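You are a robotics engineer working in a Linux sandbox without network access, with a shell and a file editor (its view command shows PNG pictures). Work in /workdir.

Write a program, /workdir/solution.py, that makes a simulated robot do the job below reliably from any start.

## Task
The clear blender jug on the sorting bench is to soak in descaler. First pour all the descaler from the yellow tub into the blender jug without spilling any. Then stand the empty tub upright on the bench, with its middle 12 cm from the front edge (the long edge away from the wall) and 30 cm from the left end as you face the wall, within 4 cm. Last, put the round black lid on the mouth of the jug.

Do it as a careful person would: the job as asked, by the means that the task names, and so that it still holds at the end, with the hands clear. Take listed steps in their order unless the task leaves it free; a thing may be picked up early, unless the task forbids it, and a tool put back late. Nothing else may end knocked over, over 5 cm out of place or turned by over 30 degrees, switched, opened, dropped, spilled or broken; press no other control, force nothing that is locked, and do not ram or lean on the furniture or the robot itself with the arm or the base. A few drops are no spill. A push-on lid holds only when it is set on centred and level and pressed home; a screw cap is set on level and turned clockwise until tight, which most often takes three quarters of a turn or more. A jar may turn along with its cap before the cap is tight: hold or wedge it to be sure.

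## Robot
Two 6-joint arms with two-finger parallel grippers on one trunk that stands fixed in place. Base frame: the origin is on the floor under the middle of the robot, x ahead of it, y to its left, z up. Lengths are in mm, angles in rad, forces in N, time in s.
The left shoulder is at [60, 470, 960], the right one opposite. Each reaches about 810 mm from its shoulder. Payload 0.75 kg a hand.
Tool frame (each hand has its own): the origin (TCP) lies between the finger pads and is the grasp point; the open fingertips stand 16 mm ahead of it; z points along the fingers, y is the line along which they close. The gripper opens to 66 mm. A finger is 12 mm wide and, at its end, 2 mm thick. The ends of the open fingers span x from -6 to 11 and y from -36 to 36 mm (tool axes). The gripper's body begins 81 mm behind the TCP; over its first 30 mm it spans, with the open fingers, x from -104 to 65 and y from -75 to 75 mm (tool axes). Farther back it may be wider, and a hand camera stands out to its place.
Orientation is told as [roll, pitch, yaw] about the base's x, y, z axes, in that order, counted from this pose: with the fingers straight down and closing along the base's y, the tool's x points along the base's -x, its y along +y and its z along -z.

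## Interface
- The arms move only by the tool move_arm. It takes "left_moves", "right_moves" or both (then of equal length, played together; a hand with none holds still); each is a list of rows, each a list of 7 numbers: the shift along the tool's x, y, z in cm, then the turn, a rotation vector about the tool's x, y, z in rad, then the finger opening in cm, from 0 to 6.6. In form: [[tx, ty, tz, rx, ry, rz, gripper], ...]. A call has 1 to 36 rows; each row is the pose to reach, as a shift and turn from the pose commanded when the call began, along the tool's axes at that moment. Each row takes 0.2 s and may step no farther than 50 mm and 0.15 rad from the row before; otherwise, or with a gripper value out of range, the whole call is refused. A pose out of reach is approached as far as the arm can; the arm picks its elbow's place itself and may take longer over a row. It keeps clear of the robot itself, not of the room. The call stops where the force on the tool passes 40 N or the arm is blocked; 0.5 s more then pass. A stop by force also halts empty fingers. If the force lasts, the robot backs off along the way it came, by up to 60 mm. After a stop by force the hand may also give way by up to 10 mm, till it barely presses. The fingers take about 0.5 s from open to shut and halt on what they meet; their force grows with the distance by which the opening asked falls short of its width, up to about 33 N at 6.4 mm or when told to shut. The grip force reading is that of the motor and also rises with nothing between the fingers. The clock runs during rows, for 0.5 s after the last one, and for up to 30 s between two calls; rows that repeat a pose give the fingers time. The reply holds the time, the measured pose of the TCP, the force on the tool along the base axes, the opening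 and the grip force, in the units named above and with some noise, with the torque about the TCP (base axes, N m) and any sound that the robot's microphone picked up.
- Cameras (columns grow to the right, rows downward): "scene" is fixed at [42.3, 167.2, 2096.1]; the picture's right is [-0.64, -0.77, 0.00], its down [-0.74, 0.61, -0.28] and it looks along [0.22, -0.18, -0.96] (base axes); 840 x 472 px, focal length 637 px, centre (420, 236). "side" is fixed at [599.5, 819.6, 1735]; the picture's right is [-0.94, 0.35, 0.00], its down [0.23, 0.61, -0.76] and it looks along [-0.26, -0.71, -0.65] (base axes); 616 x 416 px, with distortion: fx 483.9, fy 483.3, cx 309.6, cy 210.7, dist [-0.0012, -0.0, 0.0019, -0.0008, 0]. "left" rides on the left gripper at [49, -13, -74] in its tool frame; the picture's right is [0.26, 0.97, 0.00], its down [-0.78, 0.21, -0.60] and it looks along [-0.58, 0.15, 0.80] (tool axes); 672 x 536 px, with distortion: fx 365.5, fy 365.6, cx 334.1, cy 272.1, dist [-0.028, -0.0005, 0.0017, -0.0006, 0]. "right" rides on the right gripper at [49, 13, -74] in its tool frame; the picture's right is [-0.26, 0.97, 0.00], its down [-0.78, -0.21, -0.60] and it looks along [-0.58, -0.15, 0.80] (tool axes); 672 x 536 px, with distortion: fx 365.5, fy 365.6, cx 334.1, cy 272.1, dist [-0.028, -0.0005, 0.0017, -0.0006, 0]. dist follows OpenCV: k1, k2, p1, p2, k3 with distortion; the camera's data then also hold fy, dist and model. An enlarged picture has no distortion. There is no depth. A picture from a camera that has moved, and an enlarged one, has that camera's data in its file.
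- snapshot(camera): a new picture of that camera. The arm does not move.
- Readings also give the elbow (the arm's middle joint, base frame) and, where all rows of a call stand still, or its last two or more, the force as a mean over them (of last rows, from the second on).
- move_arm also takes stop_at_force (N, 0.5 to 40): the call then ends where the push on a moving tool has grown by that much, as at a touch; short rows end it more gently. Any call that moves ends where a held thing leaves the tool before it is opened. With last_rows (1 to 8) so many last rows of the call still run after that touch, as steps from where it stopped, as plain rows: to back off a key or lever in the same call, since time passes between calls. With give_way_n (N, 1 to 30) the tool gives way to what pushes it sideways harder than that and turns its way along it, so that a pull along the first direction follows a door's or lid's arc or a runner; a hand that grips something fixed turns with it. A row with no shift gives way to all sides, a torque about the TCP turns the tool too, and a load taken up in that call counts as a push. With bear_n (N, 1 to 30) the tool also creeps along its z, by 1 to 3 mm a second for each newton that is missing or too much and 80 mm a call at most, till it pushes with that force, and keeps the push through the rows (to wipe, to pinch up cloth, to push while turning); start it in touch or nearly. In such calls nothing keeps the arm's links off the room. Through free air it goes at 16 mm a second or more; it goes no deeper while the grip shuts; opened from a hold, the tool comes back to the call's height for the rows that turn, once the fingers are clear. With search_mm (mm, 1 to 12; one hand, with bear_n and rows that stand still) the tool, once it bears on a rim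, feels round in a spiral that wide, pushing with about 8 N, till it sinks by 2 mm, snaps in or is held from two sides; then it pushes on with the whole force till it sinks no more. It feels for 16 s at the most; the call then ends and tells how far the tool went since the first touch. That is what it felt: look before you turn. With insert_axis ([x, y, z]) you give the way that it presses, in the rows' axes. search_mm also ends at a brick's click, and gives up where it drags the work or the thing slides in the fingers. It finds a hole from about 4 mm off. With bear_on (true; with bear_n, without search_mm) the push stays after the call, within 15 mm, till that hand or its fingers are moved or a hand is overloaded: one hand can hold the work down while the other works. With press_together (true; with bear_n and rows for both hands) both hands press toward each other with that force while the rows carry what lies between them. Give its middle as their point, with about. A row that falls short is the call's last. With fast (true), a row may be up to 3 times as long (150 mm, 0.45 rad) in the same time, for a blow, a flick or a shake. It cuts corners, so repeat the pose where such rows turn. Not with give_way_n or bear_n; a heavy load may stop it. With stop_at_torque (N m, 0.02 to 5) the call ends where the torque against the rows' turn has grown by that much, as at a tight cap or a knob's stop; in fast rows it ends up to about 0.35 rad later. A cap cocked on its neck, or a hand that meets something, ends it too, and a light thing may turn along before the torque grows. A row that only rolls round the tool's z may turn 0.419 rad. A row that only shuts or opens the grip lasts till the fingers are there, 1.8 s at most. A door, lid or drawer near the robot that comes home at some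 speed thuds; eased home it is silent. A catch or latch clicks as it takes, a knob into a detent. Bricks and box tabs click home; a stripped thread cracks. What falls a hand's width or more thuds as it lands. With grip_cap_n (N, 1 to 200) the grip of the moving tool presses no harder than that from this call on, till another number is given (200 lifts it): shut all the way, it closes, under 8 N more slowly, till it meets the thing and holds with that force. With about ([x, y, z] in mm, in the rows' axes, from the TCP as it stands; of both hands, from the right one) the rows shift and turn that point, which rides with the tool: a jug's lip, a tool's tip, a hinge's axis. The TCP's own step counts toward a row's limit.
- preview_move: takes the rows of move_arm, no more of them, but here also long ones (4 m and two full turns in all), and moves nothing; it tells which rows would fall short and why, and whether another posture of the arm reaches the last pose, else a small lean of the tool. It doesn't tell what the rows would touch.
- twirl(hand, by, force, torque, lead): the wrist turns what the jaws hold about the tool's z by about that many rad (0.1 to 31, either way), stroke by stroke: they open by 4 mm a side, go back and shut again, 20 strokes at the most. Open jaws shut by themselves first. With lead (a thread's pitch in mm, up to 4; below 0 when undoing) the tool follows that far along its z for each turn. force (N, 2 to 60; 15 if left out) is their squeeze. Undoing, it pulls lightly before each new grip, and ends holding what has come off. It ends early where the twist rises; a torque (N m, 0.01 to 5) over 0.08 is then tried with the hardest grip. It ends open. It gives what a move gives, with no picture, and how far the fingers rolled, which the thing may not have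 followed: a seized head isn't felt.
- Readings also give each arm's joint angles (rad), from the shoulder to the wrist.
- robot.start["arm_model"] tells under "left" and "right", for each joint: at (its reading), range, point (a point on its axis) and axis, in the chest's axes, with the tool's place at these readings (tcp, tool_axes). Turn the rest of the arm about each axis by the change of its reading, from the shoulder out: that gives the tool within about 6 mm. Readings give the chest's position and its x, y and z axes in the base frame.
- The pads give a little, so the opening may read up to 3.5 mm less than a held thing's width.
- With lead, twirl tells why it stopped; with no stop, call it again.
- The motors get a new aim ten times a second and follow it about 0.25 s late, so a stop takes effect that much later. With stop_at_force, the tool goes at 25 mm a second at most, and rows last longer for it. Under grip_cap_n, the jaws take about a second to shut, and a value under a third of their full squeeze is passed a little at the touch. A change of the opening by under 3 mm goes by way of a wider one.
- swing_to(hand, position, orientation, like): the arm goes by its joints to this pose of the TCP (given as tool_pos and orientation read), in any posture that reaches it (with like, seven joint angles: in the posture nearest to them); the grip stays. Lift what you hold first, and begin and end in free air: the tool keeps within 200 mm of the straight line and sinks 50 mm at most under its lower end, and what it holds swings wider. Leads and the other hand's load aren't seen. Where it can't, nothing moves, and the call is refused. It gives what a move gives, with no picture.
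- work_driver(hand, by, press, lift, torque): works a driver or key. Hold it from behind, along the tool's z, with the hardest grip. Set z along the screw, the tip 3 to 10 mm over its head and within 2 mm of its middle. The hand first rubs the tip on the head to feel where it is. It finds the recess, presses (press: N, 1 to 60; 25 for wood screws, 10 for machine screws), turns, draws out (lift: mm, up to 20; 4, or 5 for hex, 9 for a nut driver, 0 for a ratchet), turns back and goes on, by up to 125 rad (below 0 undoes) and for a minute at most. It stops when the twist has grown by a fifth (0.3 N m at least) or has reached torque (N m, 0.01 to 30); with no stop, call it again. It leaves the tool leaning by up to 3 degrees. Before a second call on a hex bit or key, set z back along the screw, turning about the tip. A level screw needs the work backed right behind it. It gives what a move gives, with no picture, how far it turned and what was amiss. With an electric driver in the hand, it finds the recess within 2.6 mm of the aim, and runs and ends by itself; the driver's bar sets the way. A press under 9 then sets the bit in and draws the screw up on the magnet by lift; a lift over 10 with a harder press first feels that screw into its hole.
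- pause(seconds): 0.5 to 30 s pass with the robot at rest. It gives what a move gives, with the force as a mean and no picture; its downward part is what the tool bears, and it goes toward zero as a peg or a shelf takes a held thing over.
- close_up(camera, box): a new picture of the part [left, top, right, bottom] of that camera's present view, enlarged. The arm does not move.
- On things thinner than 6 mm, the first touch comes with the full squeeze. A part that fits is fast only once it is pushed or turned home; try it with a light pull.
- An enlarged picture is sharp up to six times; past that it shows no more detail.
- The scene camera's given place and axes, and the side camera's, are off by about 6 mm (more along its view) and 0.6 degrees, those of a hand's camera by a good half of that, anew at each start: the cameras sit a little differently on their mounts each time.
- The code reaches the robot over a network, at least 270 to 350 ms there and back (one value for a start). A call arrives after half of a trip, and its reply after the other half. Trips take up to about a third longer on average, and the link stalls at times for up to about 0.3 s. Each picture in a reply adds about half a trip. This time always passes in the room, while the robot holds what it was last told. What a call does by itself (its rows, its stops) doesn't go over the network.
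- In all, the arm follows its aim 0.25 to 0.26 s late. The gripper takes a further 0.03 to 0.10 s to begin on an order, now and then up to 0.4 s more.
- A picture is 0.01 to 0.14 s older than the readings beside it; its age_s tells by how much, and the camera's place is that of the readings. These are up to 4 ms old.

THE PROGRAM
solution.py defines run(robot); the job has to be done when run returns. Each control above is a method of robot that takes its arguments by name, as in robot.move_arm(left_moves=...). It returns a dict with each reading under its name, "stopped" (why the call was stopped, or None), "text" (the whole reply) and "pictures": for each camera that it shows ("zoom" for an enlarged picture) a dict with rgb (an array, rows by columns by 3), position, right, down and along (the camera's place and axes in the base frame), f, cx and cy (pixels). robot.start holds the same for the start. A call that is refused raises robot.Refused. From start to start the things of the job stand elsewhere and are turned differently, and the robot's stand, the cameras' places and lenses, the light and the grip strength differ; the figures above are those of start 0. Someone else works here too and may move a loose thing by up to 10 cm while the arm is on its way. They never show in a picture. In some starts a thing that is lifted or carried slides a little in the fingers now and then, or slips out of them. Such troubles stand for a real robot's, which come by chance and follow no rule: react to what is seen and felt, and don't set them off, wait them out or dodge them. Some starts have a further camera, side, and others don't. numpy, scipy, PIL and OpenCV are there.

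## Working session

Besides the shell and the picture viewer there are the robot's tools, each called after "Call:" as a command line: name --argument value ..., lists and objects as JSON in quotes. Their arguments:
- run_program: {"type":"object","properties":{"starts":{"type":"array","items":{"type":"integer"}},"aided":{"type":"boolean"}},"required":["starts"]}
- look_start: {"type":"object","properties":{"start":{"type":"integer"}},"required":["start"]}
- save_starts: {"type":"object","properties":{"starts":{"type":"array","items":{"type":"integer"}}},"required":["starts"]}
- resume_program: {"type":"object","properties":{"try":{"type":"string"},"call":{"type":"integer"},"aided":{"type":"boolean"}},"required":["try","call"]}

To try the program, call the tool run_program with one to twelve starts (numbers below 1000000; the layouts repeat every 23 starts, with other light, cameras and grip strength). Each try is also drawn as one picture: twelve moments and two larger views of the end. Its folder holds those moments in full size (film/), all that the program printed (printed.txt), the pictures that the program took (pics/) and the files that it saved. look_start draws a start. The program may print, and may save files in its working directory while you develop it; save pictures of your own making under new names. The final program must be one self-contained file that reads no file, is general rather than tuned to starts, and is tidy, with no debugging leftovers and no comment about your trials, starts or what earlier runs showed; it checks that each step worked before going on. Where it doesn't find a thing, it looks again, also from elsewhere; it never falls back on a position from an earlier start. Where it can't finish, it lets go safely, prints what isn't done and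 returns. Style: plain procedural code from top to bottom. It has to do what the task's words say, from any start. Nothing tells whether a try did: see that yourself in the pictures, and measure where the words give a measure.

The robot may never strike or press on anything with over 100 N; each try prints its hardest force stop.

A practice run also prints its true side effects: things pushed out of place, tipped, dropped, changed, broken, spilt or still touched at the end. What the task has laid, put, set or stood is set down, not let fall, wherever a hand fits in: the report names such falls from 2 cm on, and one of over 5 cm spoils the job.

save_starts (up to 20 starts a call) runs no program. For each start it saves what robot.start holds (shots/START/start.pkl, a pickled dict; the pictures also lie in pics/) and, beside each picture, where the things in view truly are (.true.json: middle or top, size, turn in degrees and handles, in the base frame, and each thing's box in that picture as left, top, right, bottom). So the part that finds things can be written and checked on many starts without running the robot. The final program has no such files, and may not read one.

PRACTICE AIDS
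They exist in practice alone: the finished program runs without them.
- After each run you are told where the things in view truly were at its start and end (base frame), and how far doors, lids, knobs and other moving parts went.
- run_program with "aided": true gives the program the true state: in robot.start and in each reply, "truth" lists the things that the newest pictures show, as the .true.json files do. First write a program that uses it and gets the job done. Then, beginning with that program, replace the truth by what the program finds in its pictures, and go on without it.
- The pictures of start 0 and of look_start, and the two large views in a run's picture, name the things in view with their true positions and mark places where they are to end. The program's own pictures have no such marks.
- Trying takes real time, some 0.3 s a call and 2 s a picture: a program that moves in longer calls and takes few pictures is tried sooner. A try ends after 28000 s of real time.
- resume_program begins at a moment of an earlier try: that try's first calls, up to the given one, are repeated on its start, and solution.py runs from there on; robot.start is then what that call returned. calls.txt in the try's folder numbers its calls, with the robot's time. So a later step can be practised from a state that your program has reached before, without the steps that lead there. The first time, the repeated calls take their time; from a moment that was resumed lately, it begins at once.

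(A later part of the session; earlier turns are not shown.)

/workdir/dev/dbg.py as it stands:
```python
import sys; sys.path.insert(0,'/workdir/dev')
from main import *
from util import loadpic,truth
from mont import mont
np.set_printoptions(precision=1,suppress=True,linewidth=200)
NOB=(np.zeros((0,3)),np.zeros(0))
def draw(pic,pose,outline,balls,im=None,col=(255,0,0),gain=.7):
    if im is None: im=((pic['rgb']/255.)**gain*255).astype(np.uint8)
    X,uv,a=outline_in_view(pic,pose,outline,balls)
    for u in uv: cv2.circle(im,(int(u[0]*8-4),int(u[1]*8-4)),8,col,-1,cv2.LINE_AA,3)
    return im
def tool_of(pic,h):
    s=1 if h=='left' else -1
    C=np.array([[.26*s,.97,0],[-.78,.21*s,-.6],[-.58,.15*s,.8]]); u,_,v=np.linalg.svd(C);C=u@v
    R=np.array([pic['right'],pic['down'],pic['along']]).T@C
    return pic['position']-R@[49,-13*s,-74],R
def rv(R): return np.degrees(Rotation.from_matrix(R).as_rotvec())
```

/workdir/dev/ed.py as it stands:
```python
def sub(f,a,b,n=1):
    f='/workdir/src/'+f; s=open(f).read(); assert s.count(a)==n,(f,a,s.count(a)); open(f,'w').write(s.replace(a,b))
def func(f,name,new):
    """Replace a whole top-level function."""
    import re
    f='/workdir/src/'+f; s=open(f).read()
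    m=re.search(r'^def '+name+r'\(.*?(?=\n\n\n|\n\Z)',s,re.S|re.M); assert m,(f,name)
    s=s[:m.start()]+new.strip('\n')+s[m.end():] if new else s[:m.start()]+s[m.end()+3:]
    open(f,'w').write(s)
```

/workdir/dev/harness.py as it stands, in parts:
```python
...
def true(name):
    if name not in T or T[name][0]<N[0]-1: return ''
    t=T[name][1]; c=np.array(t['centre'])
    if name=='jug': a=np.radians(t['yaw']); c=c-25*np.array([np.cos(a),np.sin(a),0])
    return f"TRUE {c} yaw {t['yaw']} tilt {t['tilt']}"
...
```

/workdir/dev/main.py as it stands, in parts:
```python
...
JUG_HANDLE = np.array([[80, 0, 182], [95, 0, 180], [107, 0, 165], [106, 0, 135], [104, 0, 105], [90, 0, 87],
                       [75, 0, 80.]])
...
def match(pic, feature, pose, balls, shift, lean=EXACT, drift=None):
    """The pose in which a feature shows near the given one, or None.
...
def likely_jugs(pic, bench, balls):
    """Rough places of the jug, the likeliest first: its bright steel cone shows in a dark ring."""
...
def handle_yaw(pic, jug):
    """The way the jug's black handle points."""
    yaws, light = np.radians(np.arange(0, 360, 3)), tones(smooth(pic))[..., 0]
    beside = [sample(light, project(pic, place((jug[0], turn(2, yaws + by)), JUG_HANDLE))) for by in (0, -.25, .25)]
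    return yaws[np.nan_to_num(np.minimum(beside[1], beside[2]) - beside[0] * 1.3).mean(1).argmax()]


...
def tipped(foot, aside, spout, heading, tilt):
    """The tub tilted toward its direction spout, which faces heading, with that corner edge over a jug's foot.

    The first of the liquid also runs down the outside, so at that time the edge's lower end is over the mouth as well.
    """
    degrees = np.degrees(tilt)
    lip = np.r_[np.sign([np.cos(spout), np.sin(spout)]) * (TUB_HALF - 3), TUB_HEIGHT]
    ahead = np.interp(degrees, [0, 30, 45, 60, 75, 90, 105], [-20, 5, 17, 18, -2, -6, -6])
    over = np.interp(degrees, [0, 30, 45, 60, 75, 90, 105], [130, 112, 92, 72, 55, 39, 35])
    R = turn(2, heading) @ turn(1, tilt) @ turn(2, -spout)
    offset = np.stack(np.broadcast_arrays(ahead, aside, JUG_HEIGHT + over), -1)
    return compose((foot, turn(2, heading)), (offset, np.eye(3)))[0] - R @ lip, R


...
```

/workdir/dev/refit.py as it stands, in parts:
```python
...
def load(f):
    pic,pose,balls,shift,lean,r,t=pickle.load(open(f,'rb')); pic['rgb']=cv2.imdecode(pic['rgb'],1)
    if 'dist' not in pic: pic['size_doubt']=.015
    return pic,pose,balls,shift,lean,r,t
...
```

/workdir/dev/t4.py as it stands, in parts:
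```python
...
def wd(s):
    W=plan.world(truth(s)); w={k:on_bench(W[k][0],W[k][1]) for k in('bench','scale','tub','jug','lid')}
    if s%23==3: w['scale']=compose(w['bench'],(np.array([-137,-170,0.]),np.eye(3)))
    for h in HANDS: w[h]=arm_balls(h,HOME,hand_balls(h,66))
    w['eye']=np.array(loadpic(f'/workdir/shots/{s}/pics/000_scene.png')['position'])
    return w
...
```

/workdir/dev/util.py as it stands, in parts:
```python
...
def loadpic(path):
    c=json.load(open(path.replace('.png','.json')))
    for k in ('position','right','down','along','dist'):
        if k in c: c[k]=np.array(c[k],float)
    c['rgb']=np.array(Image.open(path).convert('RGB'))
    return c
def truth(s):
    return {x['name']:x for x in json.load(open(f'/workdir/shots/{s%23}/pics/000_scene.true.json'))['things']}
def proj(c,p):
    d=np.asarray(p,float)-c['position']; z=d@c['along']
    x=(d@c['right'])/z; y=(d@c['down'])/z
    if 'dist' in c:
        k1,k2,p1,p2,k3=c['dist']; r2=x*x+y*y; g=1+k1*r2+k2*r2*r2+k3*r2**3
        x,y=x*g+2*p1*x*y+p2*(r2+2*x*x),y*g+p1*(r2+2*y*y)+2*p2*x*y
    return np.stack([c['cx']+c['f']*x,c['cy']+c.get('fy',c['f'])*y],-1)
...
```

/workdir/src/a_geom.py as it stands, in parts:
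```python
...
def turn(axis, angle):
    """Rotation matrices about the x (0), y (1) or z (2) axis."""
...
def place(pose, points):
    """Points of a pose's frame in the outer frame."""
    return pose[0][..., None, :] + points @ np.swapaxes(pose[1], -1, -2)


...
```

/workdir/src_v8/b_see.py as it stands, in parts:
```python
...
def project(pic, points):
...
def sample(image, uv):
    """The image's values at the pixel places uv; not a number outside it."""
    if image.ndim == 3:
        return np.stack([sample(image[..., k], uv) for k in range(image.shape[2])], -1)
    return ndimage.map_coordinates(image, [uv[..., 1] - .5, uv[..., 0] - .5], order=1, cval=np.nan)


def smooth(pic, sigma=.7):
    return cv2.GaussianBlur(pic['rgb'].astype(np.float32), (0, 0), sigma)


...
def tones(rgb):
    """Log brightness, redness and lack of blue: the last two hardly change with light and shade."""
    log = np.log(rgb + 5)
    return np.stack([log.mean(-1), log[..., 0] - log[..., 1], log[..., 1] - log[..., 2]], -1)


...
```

```bash
uptime; cd /workdir; cp dev/solution_045.py solution.py; grep -n "def handle_yaw" -A28 src/b_see.py; grep -n "def likely_jugs" -A32 src/b_see.py; ls shots | wc -l; ls -la --time-style=full-iso runs/04[6-9]*/calls.txt runs/05*/calls.txt; ls -la --time-style=full-iso runs/051_start120/ | head -20
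```

```text
 01:07:48 up 20:32,  0 users,  load average: 0.02, 0.02, 0.00
383:def handle_yaw(pic, jug):
384-    """The way the jug's black handle points."""
385-    yaws, light = np.radians(np.arange(0, 360, 3)), tones(smooth(pic))[..., 0]
386-    beside = [sample(light, project(pic, place((jug[0], turn(2, yaws + by)), JUG_HANDLE))) for by in (0, -.25, .25)]
387-    return yaws[np.nan_to_num(np.minimum(beside[1], beside[2]) - beside[0] * 1.3).mean(1).argmax()]
388-
389-
390-def likely_lids(pic, bench, wood, balls):
391-    """Rough places of the lid, the likeliest first: a dark, colourless disc with wood round it."""
392-    rgb, points = bench_view(pic, bench, 20, balls)
393-    off = tones(rgb) - wood
394-    black = np.clip(-(off[..., 1] + off[..., 2]) / (.5 * wood[1:].sum()), 0, 1) * np.clip(-off[..., 0] / .4, 0, 1)
395-    inside = np.minimum(disc_mean(black, 0, 40, 4), disc_mean(black, 40, 68, 4))
396-    return [on_bench(points[cell]) for cell in best_cells(inside - disc_mean(black, 80, 100, 4), .25, 4)]
397-
398-
399-def find_scale(pic, bench, wood, balls, things):
400-    """The scale's pose: its outline covers the part of the bench where neither wood nor another thing shows."""
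401-    rgb, points = bench_view(pic, bench, 0, balls)
402-    value = np.nan_to_num(.5 - woodness(rgb, wood))
403-    for thing in things:
404-        value[np.linalg.norm(points - thing[0], axis=-1) < 90] = 0
405-    poses = [shifted(bench, bench[1] @ [x, y, 0]) for x in range(-180, 111, 6) for y in range(-300, 301, 6)]
406-    totals = [value[silhouette(pic, pose, SCALE_BOXES, value.shape,
407-                               lambda p: ((p - points[0, 0]) @ bench[1] / 4)[:, 1::-1])].sum() for pose in poses]
408-    return poses[np.argmax(totals)] if max(totals) > 500 else None
409-
373:def likely_jugs(pic, bench, balls):
374-    """Rough places of the jug, the likeliest first: its bright steel cone shows in a dark ring."""
375-    rgb, points = bench_view(pic, bench, JUG_CONE[1], balls)
376-    light = tones(rgb)[..., 0]
377-    around = disc_mean(light, 34, 48, 4)
378-    uneven = np.sqrt(np.maximum(disc_mean(light ** 2, 34, 48, 4) - around ** 2, 0))
379-    score = np.minimum(disc_mean(light, 0, 16, 4), disc_mean(light, 16, 24, 4)) - around - uneven
380-    return [on_bench(points[cell]) for cell in best_cells(score, .15, 6)]
381-
382-
383-def handle_yaw(pic, jug):
384-    """The way the jug's black handle points."""
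385-    yaws, light = np.radians(np.arange(0, 360, 3)), tones(smooth(pic))[..., 0]
386-    beside = [sample(light, project(pic, place((jug[0], turn(2, yaws + by)), JUG_HANDLE))) for by in (0, -.25, .25)]
387-    return yaws[np.nan_to_num(np.minimum(beside[1], beside[2]) - beside[0] * 1.3).mean(1).argmax()]
388-
389-
390-def likely_lids(pic, bench, wood, balls):
391-    """Rough places of the lid, the likeliest first: a dark, colourless disc with wood round it."""
392-    rgb, points = bench_view(pic, bench, 20, balls)
393-    off = tones(rgb) - wood
394-    black = np.clip(-(off[..., 1] + off[..., 2]) / (.5 * wood[1:].sum()), 0, 1) * np.clip(-off[..., 0] / .4, 0, 1)
395-    inside = np.minimum(disc_mean(black, 0, 40, 4), disc_mean(black, 40, 68, 4))
396-    return [on_bench(points[cell]) for cell in best_cells(inside - disc_mean(black, 80, 100, 4), .25, 4)]
397-
398-
399-def find_scale(pic, bench, wood, balls, things):
400-    """The scale's pose: its outline covers the part of the bench where neither wood nor another thing shows."""
401-    rgb, points = bench_view(pic, bench, 0, balls)
402-    value = np.nan_to_num(.5 - woodness(rgb, wood))
403-    for thing in things:
404-        value[np.linalg.norm(points - thing[0], axis=-1) < 90] = 0
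405-    poses = [shifted(bench, bench[1] @ [x, y, 0]) for x in range(-180, 111, 6) for y in range(-300, 301, 6)]
100
-rw-r--r-- 1 agent agent 1815 1970-01-01 00:00:00.000000000 +0000 runs/046_start120/calls.txt
-rw-r--r-- 1 agent agent 2143 1970-01-01 00:00:00.000000000 +0000 runs/047_start120/calls.txt
-rw-r--r-- 1 agent agent 2164 1970-01-01 00:00:00.000000000 +0000 runs/048_start120/calls.txt
-rw-r--r-- 1 agent agent 2185 1970-01-01 00:00:00.000000000 +0000 runs/049_start120/calls.txt
-rw-r--r-- 1 agent agent 2143 1970-01-01 00:00:00.000000000 +0000 runs/050_start120/calls.txt
-rw-r--r-- 1 agent agent 2101 1970-01-01 00:00:00.000000000 +0000 runs/051_start120/calls.txt
total 3264
drwxr-xr-x   4 agent agent   4096 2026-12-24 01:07:12.268753089 +0000 .
drwxr-xr-x 127 agent agent   4096 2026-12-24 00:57:43.512753089 +0000 ..
-rw-r--r--   1 agent agent   2101 1970-01-01 00:00:00.000000000 +0000 calls.txt
drwxr-xr-x   2 agent agent   4096 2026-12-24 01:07:12.256753089 +0000 film
-rw-r--r--   1 agent agent 978156 1970-01-01 00:00:00.000000000 +0000 film.png
-rw-r--r--   1 agent agent  50894 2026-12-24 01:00:58.668753089 +0000 fit099_tub.jpg
-rw-r--r--   1 agent agent 518364 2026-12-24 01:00:58.689963110 +0000 fit099_tub.pkl
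-rw-r--r--   1 agent agent  50521 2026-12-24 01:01:17.729375562 +0000 fit100_tub.jpg
-rw-r--r--   1 agent agent 539229 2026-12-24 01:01:17.748237469 +0000 fit100_tub.pkl
-rw-r--r--   1 agent agent  49593 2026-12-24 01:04:25.748753089 +0000 fit103_tub.jpg
-rw-r--r--   1 agent agent 512180 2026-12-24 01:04:25.775993991 +0000 fit103_tub.pkl
-rw-r--r--   1 agent agent  50092 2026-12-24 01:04:38.410488953 +0000 fit104_tub.jpg
-rw-r--r--   1 agent agent 539896 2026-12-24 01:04:38.428970605 +0000 fit104_tub.pkl
-rw-r--r--   1 agent agent   1951 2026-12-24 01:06:30.160753089 +0000 log.txt
drwxr-xr-x   2 agent agent   4096 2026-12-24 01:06:30.144621061 +0000 pics
-rw-r--r--   1 agent agent    168 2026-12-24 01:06:34.458451330 +0000 printed.txt
-rw-r--r--   1 agent agent     72 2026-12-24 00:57:43.519193947 +0000 solution.py
```

```bash
cd /workdir/dev; cat > t44.py <<'E'
from t4 import *
import glob,os,json
rows=[]
for d in sorted(glob.glob('/workdir/shots/*'),key=lambda d:int(os.path.basename(d))):
    s=int(os.path.basename(d)); pic=loadpic(d+'/pics/000_scene.png')
    T={x['name']:x for x in json.load(open(d+'/pics/000_scene.true.json'))['things']}
    j=T['blender jug']; a=np.radians(j['yaw']); c=np.array(j['centre'])-25*np.array([np.cos(a),np.sin(a),0])
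    w=wd(s%23)
    js=likely_jugs(pic,w['bench'],NOB); js=[x for x in js if np.linalg.norm(x[0][:2]-c[:2])<40]
    if not js: print(s,'none'); continue
    jug=match(pic,'cone',js[0],NOB,(6,6,EXACT)) or js[0]
    y=handle_yaw(pic,jug); e=(np.degrees(y-a)+180)%360-180
    v=c[:2]-pic['position'][:2]; rel=(np.degrees(a-np.arctan2(v[1],v[0]))+180)%360-180
    if abs(e)>15: print(s,s%23,'err %.0f'%e,'rel view %.0f'%rel,'dist %.0f'%np.linalg.norm(v))
    rows.append(e)
print(len(rows),np.mean(np.abs(rows)>15))
E
time python3 t44.py; cd ..; python3 - <<'E'
from PIL import Image
import json,sys,numpy as np
sys.path.insert(0,'/workdir/dev')
from util import *
p=loadpic('/workdir/runs/046_start120/pics/000_scene.png')
u=proj(p,np.array([353,70,1000.]))
Image.fromarray(p['rgb']).crop((u[0]-110,u[1]-90,u[0]+110,u[1]+90)).resize((880,720),Image.BICUBIC).save('/workdir/out/m1.png')
E
```

```text
12 12 err 17 rel view -39 dist 208
75 6 err 29 rel view -6 dist 267
86 17 err 77 rel view -1 dist 317
97 5 err 109 rel view -56 dist 290
100 0.04
real	0m17.785s
user	0m16.473s
sys	0m1.397s
```

View /workdir/out/m1.png

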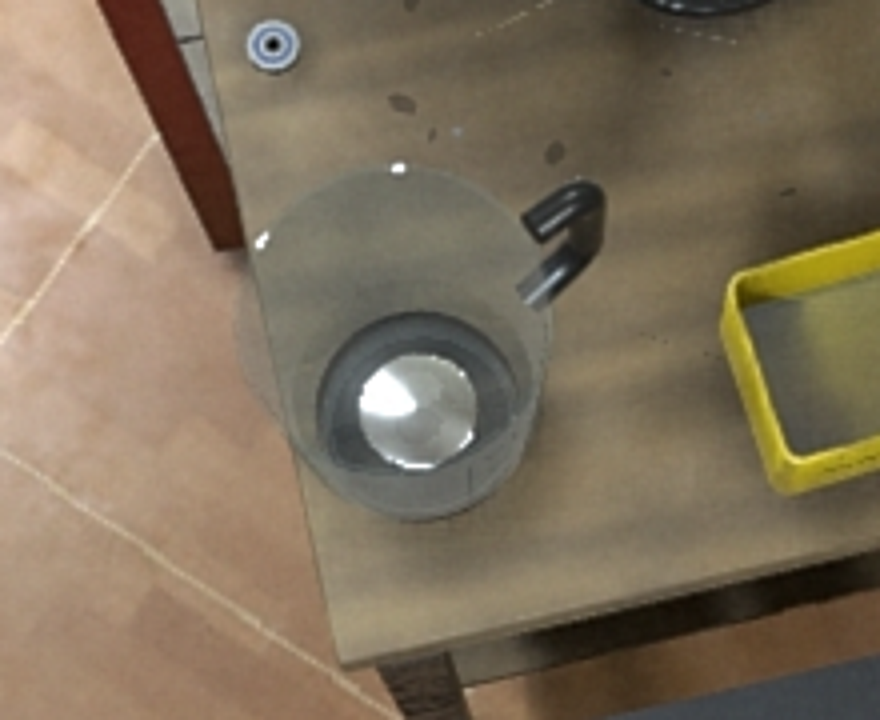

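```bash
cd /workdir/dev; grep -n "^def tones" -A8 ../src/b_see.py; grep -n "^def smooth" -A6 ../src/b_see.py;  grep -n "^def sample" -A8 ../src/b_see.py; cat > t45.py <<'E'
from t4 import *
import glob,os,json,pickle
if not os.path.exists('/workdir/dev/handles.pkl'):
    data=[]
    fs=[(int(os.path.basename(d)),d) for d in glob.glob('/workdir/shots/*')]+[(int(d.split('start')[1]),d) for d in glob.glob('/workdir/runs/04[35]_start*')]
    for s,d in sorted(fs):
        pic=loadpic(d+'/pics/000_scene.png')
        j=truth(s)['blender jug']; a=np.radians(j['yaw']); c=np.array(j['centre'])-25*np.array([np.cos(a),np.sin(a),0])
        js=[x for x in likely_jugs(pic,wd(s%23)['bench'],NOB) if np.linalg.norm(x[0][:2]-c[:2])<40]
        if js: data.append((s,pic,match(pic,'cone',js[0],NOB,(6,6,EXACT)) or js[0],a))
    pickle.dump(data,open('/workdir/dev/handles.pkl','wb'))
data=pickle.load(open('/workdir/dev/handles.pkl','rb'))
yaws=np.radians(np.arange(0,360,3))
dense=np.concatenate([np.linspace(a,b,3,endpoint=False) for a,b in zip(JUG_HANDLE,JUG_HANDLE[1:])])
def hy(pic,jug,mode):
    sm=smooth(pic); light=tones(sm)[...,0] if mode[0]=='t' else np.log(sm.max(-1)+8.)
    H=dense if mode[1]=='d' else JUG_HANDLE
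    b=[sample(light,project(pic,place((jug[0],turn(2,yaws+by)),H))) for by in (0,-.25,.25)]
    if mode[2]=='a': sc=np.nan_to_num(np.minimum(b[1],b[2])-b[0]*1.3).mean(1)
    if mode[2]=='b': sc=np.nan_to_num(np.minimum(b[1],b[2])-b[0]*2).mean(1)
    if mode[2]=='c':
        col=np.linalg.norm(tones(sm)[...,1:],axis=-1); cc=sample(col,project(pic,place((jug[0],turn(2,yaws)),H)))
        sc=np.nan_to_num(np.minimum(b[1],b[2])-b[0]*1.3-cc).mean(1)
    if mode[2]=='e':
        col=np.linalg.norm(tones(sm)[...,1:],axis=-1); cc=sample(col,project(pic,place((jug[0],turn(2,yaws)),H)))
        sc=np.nan_to_num(np.minimum(b[1],b[2])-b[0]*2-2*cc).mean(1)
    return sc
for mode in ('tpa','tda','mpa','mda','mdb','tpc','tdc','mdc','mde','tde'):
    bad=[];marg=[]
    for s,pic,jug,a in data:
        sc=hy(pic,jug,mode); e=np.abs((np.degrees(yaws-a)+180)%360-180)
        marg.append((sc[e<=15].max()-sc[e>30].max())/sc.std())
        if e[sc.argmax()]>15: bad.append((s,round(e[sc.argmax()])))
    print(mode,len(data),bad,np.sort(marg)[:6].round(2))
E
time python3 t45.py
```

```text
38:def tones(rgb):
39-    """Log brightness, redness and lack of blue: the last two hardly change with light and shade."""
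40-    log = np.log(rgb + 5)
41-    return np.stack([log.mean(-1), log[..., 0] - log[..., 1], log[..., 1] - log[..., 2]], -1)
42-
43-
44-def hidden(eye, points, balls):
45-    """Which points lie behind one of the balls (centres, radii)."""
46-    ray, to_ball = points - eye, balls[0] - eye
29:def smooth(pic, sigma=.7):
30-    return cv2.GaussianBlur(pic['rgb'].astype(np.float32), (0, 0), sigma)
31-
32-
33-def yellowness(rgb):
34-    low, high = np.minimum(rgb[..., 0], rgb[..., 1]), np.maximum(rgb[..., 0], rgb[..., 1])
35-    return (2 * low - high - rgb[..., 2]) / (low + 12)
22:def sample(image, uv):
23-    """The image's values at the pixel places uv; not a number outside it."""
24-    if image.ndim == 3:
25-        return np.stack([sample(image[..., k], uv) for k in range(image.shape[2])], -1)
26-    return ndimage.map_coordinates(image, [uv[..., 1] - .5, uv[..., 0] - .5], order=1, cval=np.nan)
27-
28-
29-def smooth(pic, sigma=.7):
30-    return cv2.GaussianBlur(pic['rgb'].astype(np.float32), (0, 0), sigma)
tpa 124 [(12, 17), (75, 29), (86, 77), (97, 109), (119, 98), (120, 103), (121, 35)] [-1.1 -0.9 -0.7 -0.2 -0.1 -0. ]
tda 124 [(12, 17), (75, 29), (81, 41), (86, 74), (97, 112), (103, 147), (119, 98), (120, 106), (121, 35)] [-1.4 -1.2 -1.  -0.8 -0.8 -0.7]
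mpa 124 [(12, 17), (75, 20), (97, 109), (121, 17)] [-0.   0.1  0.2  0.2  0.2  0.5]
mda 124 [(12, 17), (75, 29), (86, 77), (97, 112), (103, 147), (119, 98), (121, 29)] [-0.6 -0.6 -0.4 -0.4 -0.1 -0.1]
mdb 124 [(12, 17), (45, 53), (69, 91), (75, 29), (81, 41), (86, 74), (103, 147), (121, 29)] [-0.5 -0.4 -0.4 -0.3 -0.2 -0.1]
tpc 124 [(12, 17), (75, 20), (121, 17)] [-0.   0.1  0.1  0.2  0.4  0.6]
tdc 124 [(12, 17), (75, 29), (97, 112), (103, 147), (121, 29)] [-0.7 -0.6 -0.6 -0.3  0.   0.1]
mdc 124 [(12, 17), (75, 29), (103, 147), (121, 29)] [-0.9 -0.5 -0.4  0.3  0.3  0.6]
mde 124 [(12, 17), (45, 53), (69, 91), (75, 29), (81, 41), (103, 147), (121, 29)] [-0.6 -0.3 -0.3 -0.1 -0.  -0. ]
tde 124 [(12, 17), (45, 53), (69, 91), (75, 29), (81, 41), (103, 147), (121, 29)] [-0.5 -0.4 -0.4 -0.2 -0.2 -0.1]
real	0m58.409s
user	0m56.156s
sys	0m2.419s
```

```bash
cd /workdir/dev; python3 - <<'E'
from ed import *
func('b_see.py','handle_yaw','''
def handle_yaw(pic, jug):
    """The way the jug's black handle points: it is colourless, and darker than what shows on both sides of it."""
    yaws, tone = np.radians(np.arange(0, 360, 3)), tones(smooth(pic))
    on, left, right = (sample(tone, project(pic, place((jug[0], turn(2, yaws + by)), JUG_HANDLE)))
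                       for by in (0, -.25, .25))
    score = np.minimum(left, right)[..., 0] - 1.3 * on[..., 0] - np.linalg.norm(on[..., 1:], axis=-1)
    return yaws[np.nan_to_num(score).mean(1).argmax()]
''')
sub('c_plan.py','[-20, 5, 17, 18, -2, -6, -6]','[-20, 5, 20, 21, -2, -6, -6]')
E
cd ..; python3 dev/build.py; cd dev; python3 - <<'E'
from t4 import *
import pickle
data=pickle.load(open('/workdir/dev/handles.pkl','rb'))
print([(s,round(e)) for s,e in ((s,abs((np.degrees(handle_yaw(p,j)-a)+180)%360-180)) for s,p,j,a in data) if e>12])
E
cd ..; cp dev/main.py solution.py; cp dev/main.py dev/solution_052.py; cp -r src src_v9; diff dev/solution_045.py solution.py
```

```text
cone_outline unused {'eye'}
[(12, 17), (75, 20), (121, 17)]
118a119,123
> def on_top(pose):
>     """Whether a thing in this pose lies on the jug rather than on the bench."""
>     return pose[0][2] > BENCH_Z + JUG_HEIGHT / 2
> 
> 
585,588c590,595
<     """The way the jug's black handle points."""
<     yaws, light = np.radians(np.arange(0, 360, 3)), tones(smooth(pic))[..., 0]
<     beside = [sample(light, project(pic, place((jug[0], turn(2, yaws + by)), JUG_HANDLE))) for by in (0, -.25, .25)]
<     return yaws[np.nan_to_num(np.minimum(beside[1], beside[2]) - beside[0] * 1.3).mean(1).argmax()]
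---
>     """The way the jug's black handle points: it is colourless, and darker than what shows on both sides of it."""
>     yaws, tone = np.radians(np.arange(0, 360, 3)), tones(smooth(pic))
>     on, left, right = (sample(tone, project(pic, place((jug[0], turn(2, yaws + by)), JUG_HANDLE)))
>                        for by in (0, -.25, .25))
>     score = np.minimum(left, right)[..., 0] - 1.3 * on[..., 0] - np.linalg.norm(on[..., 1:], axis=-1)
>     return yaws[np.nan_to_num(score).mean(1).argmax()]
797c804
<         balls, support = hand_balls(hand, OPEN[name]), 'jug' if poses[0][0, 2] > BENCH_Z + 100 else 'bench'
---
>         balls, support = hand_balls(hand, OPEN[name]), 'jug' if on_top(one_of(poses, 0)) else 'bench'
887c894
<     ahead = np.interp(degrees, [0, 30, 45, 60, 75, 90, 105], [-20, 5, 17, 18, -2, -6, -6])
---
>     ahead = np.interp(degrees, [0, 30, 45, 60, 75, 90, 105], [-20, 5, 20, 21, -2, -6, -6])
1307a1315,1334
> def jug_has_stayed(state):
>     """Look at the jug past the arms and note where it is; tells whether that is about where it was."""
>     world, before, balls = state['world'], state['world']['jug'], before_the_jug(state)
>     share = jug_share(world, balls)
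>     jug = look_at_jug(state, before, 5) or locate(state, 'jug', scene_picture(state), balls)
>     if jug is None and share > .45:
>         raise Trouble('the jug is no longer where it was')
>     stayed = jug is None or np.linalg.norm(jug[0] - before[0]) < 12
>     if share > .6 or not stayed:
>         world['jug'] = jug
>     return stayed
> 
> 
> def approach(state, hand, goal):
>     """Take an empty hand near the things on the bench, and make sure that the open jug has not been put in its way."""
>     travel(state, hand, goal)
>     if not on_top(state['world']['lid']) and not jug_has_stayed(state):
>         raise Trouble('the jug has been moved')
> 
> 
1310c1337
<     travel(state, hand, look_pose(hand, name, pose, grip, state['world']))
---
>     approach(state, hand, look_pose(hand, name, pose, grip, state['world']))
1332c1359
<     travel(state, hand, way_in(APPROACH))
---
>     approach(state, hand, way_in(APPROACH))
1430,1442d1456
< def jug_has_stayed(state):
<     """Look at the jug past the held thing and note where it is; tells whether that is about where it was."""
<     world, before, balls = state['world'], state['world']['jug'], before_the_jug(state)
<     share = jug_share(world, balls)
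<     jug = look_at_jug(state, before, 5) or locate(state, 'jug', scene_picture(state), balls)
<     if jug is None and share > .45:
<         raise Trouble('the jug is no longer where it was')
<     stayed = jug is None or np.linalg.norm(jug[0] - before[0]) < 12
<     if share > .6 or not stayed:
<         world['jug'] = jug
<     return stayed
< 
< 
1567,1568c1581,1582
<     cone = match(zoom_on(state, jug[0] + 130 * UP, 140), 'cone', jug, arms_in_the_way(state), (5, 5, EXACT))
<     if cone and np.linalg.norm(cone[0] - jug[0]) < 12:
---
>     cones = likely_jugs(scene_picture(state), state['world']['bench'], arms_in_the_way(state))
>     if any(np.linalg.norm(cone[0] - jug[0]) < 40 for cone in cones):
```

```bash
cd /workdir/dev; cat > t46.py <<'E'
from t4 import *
import glob
for d in sorted(glob.glob('/workdir/runs/04[35]_start*')):
    s=int(d.split('start')[1]); fs=sorted(glob.glob(d+'/pics/*_scene.png'))
    w=wd(s%23); balls=tuple(np.concatenate(p) for p in zip(w['left'],w['right'])); balls=(balls[0],balls[1]+15)
    out=[]
    for f in fs[-3:]:
        pic=loadpic(f); c=likely_jugs(pic,w['bench'],balls)
        out.append((f[-13:-10],round(min([np.linalg.norm(x[0]-w['jug'][0]) for x in c]+[999]))))
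    print(s,out)
E
time python3 t46.py
```

```text
100 [('116', 14), ('151', 999), ('186', 999)]
101 [('107', 10), ('143', 999), ('182', 999)]
102 [('110', 18), ('147', 999), ('179', 999)]
103 [('118', 6), ('152', 999), ('181', 999)]
104 [('107', 18), ('143', 999), ('179', 999)]
105 [('109', 9), ('145', 111), ('181', 93)]
106 [('094', 5), ('102', 9), ('103', 9)]
107 [('106', 18), ('143', 999), ('175', 999)]
108 [('162', 4), ('199', 999), ('223', 999)]
109 [('158', 4), ('192', 999), ('222', 75)]
110 [('200', 18), ('235', 434), ('267', 433)]
111 [('121', 19), ('157', 999), ('193', 999)]
112 [('176', 49), ('213', 195), ('248', 220)]
113 [('196', 1), ('231', 999), ('264', 59)]
114 [('185', 13), ('219', 999), ('253', 999)]
115 [('180', 999), ('181', 999), ('191', 999)]
116 [('114', 17), ('150', 364), ('185', 550)]
117 [('115', 13), ('150', 257), ('188', 104)]
118 [('113', 13), ('149', 244), ('184', 83)]
119 [('109', 6), ('146', 113), ('178', 999)]
120 [('173', 65), ('206', 381), ('243', 999)]
121 [('194', 12), ('228', 999), ('267', 999)]
122 [('205', 22), ('242', 999), ('271', 999)]
123 [('108', 7), ('146', 96), ('177', 999)]
real	0m8.800s
user	0m8.087s
sys	0m0.885s
```

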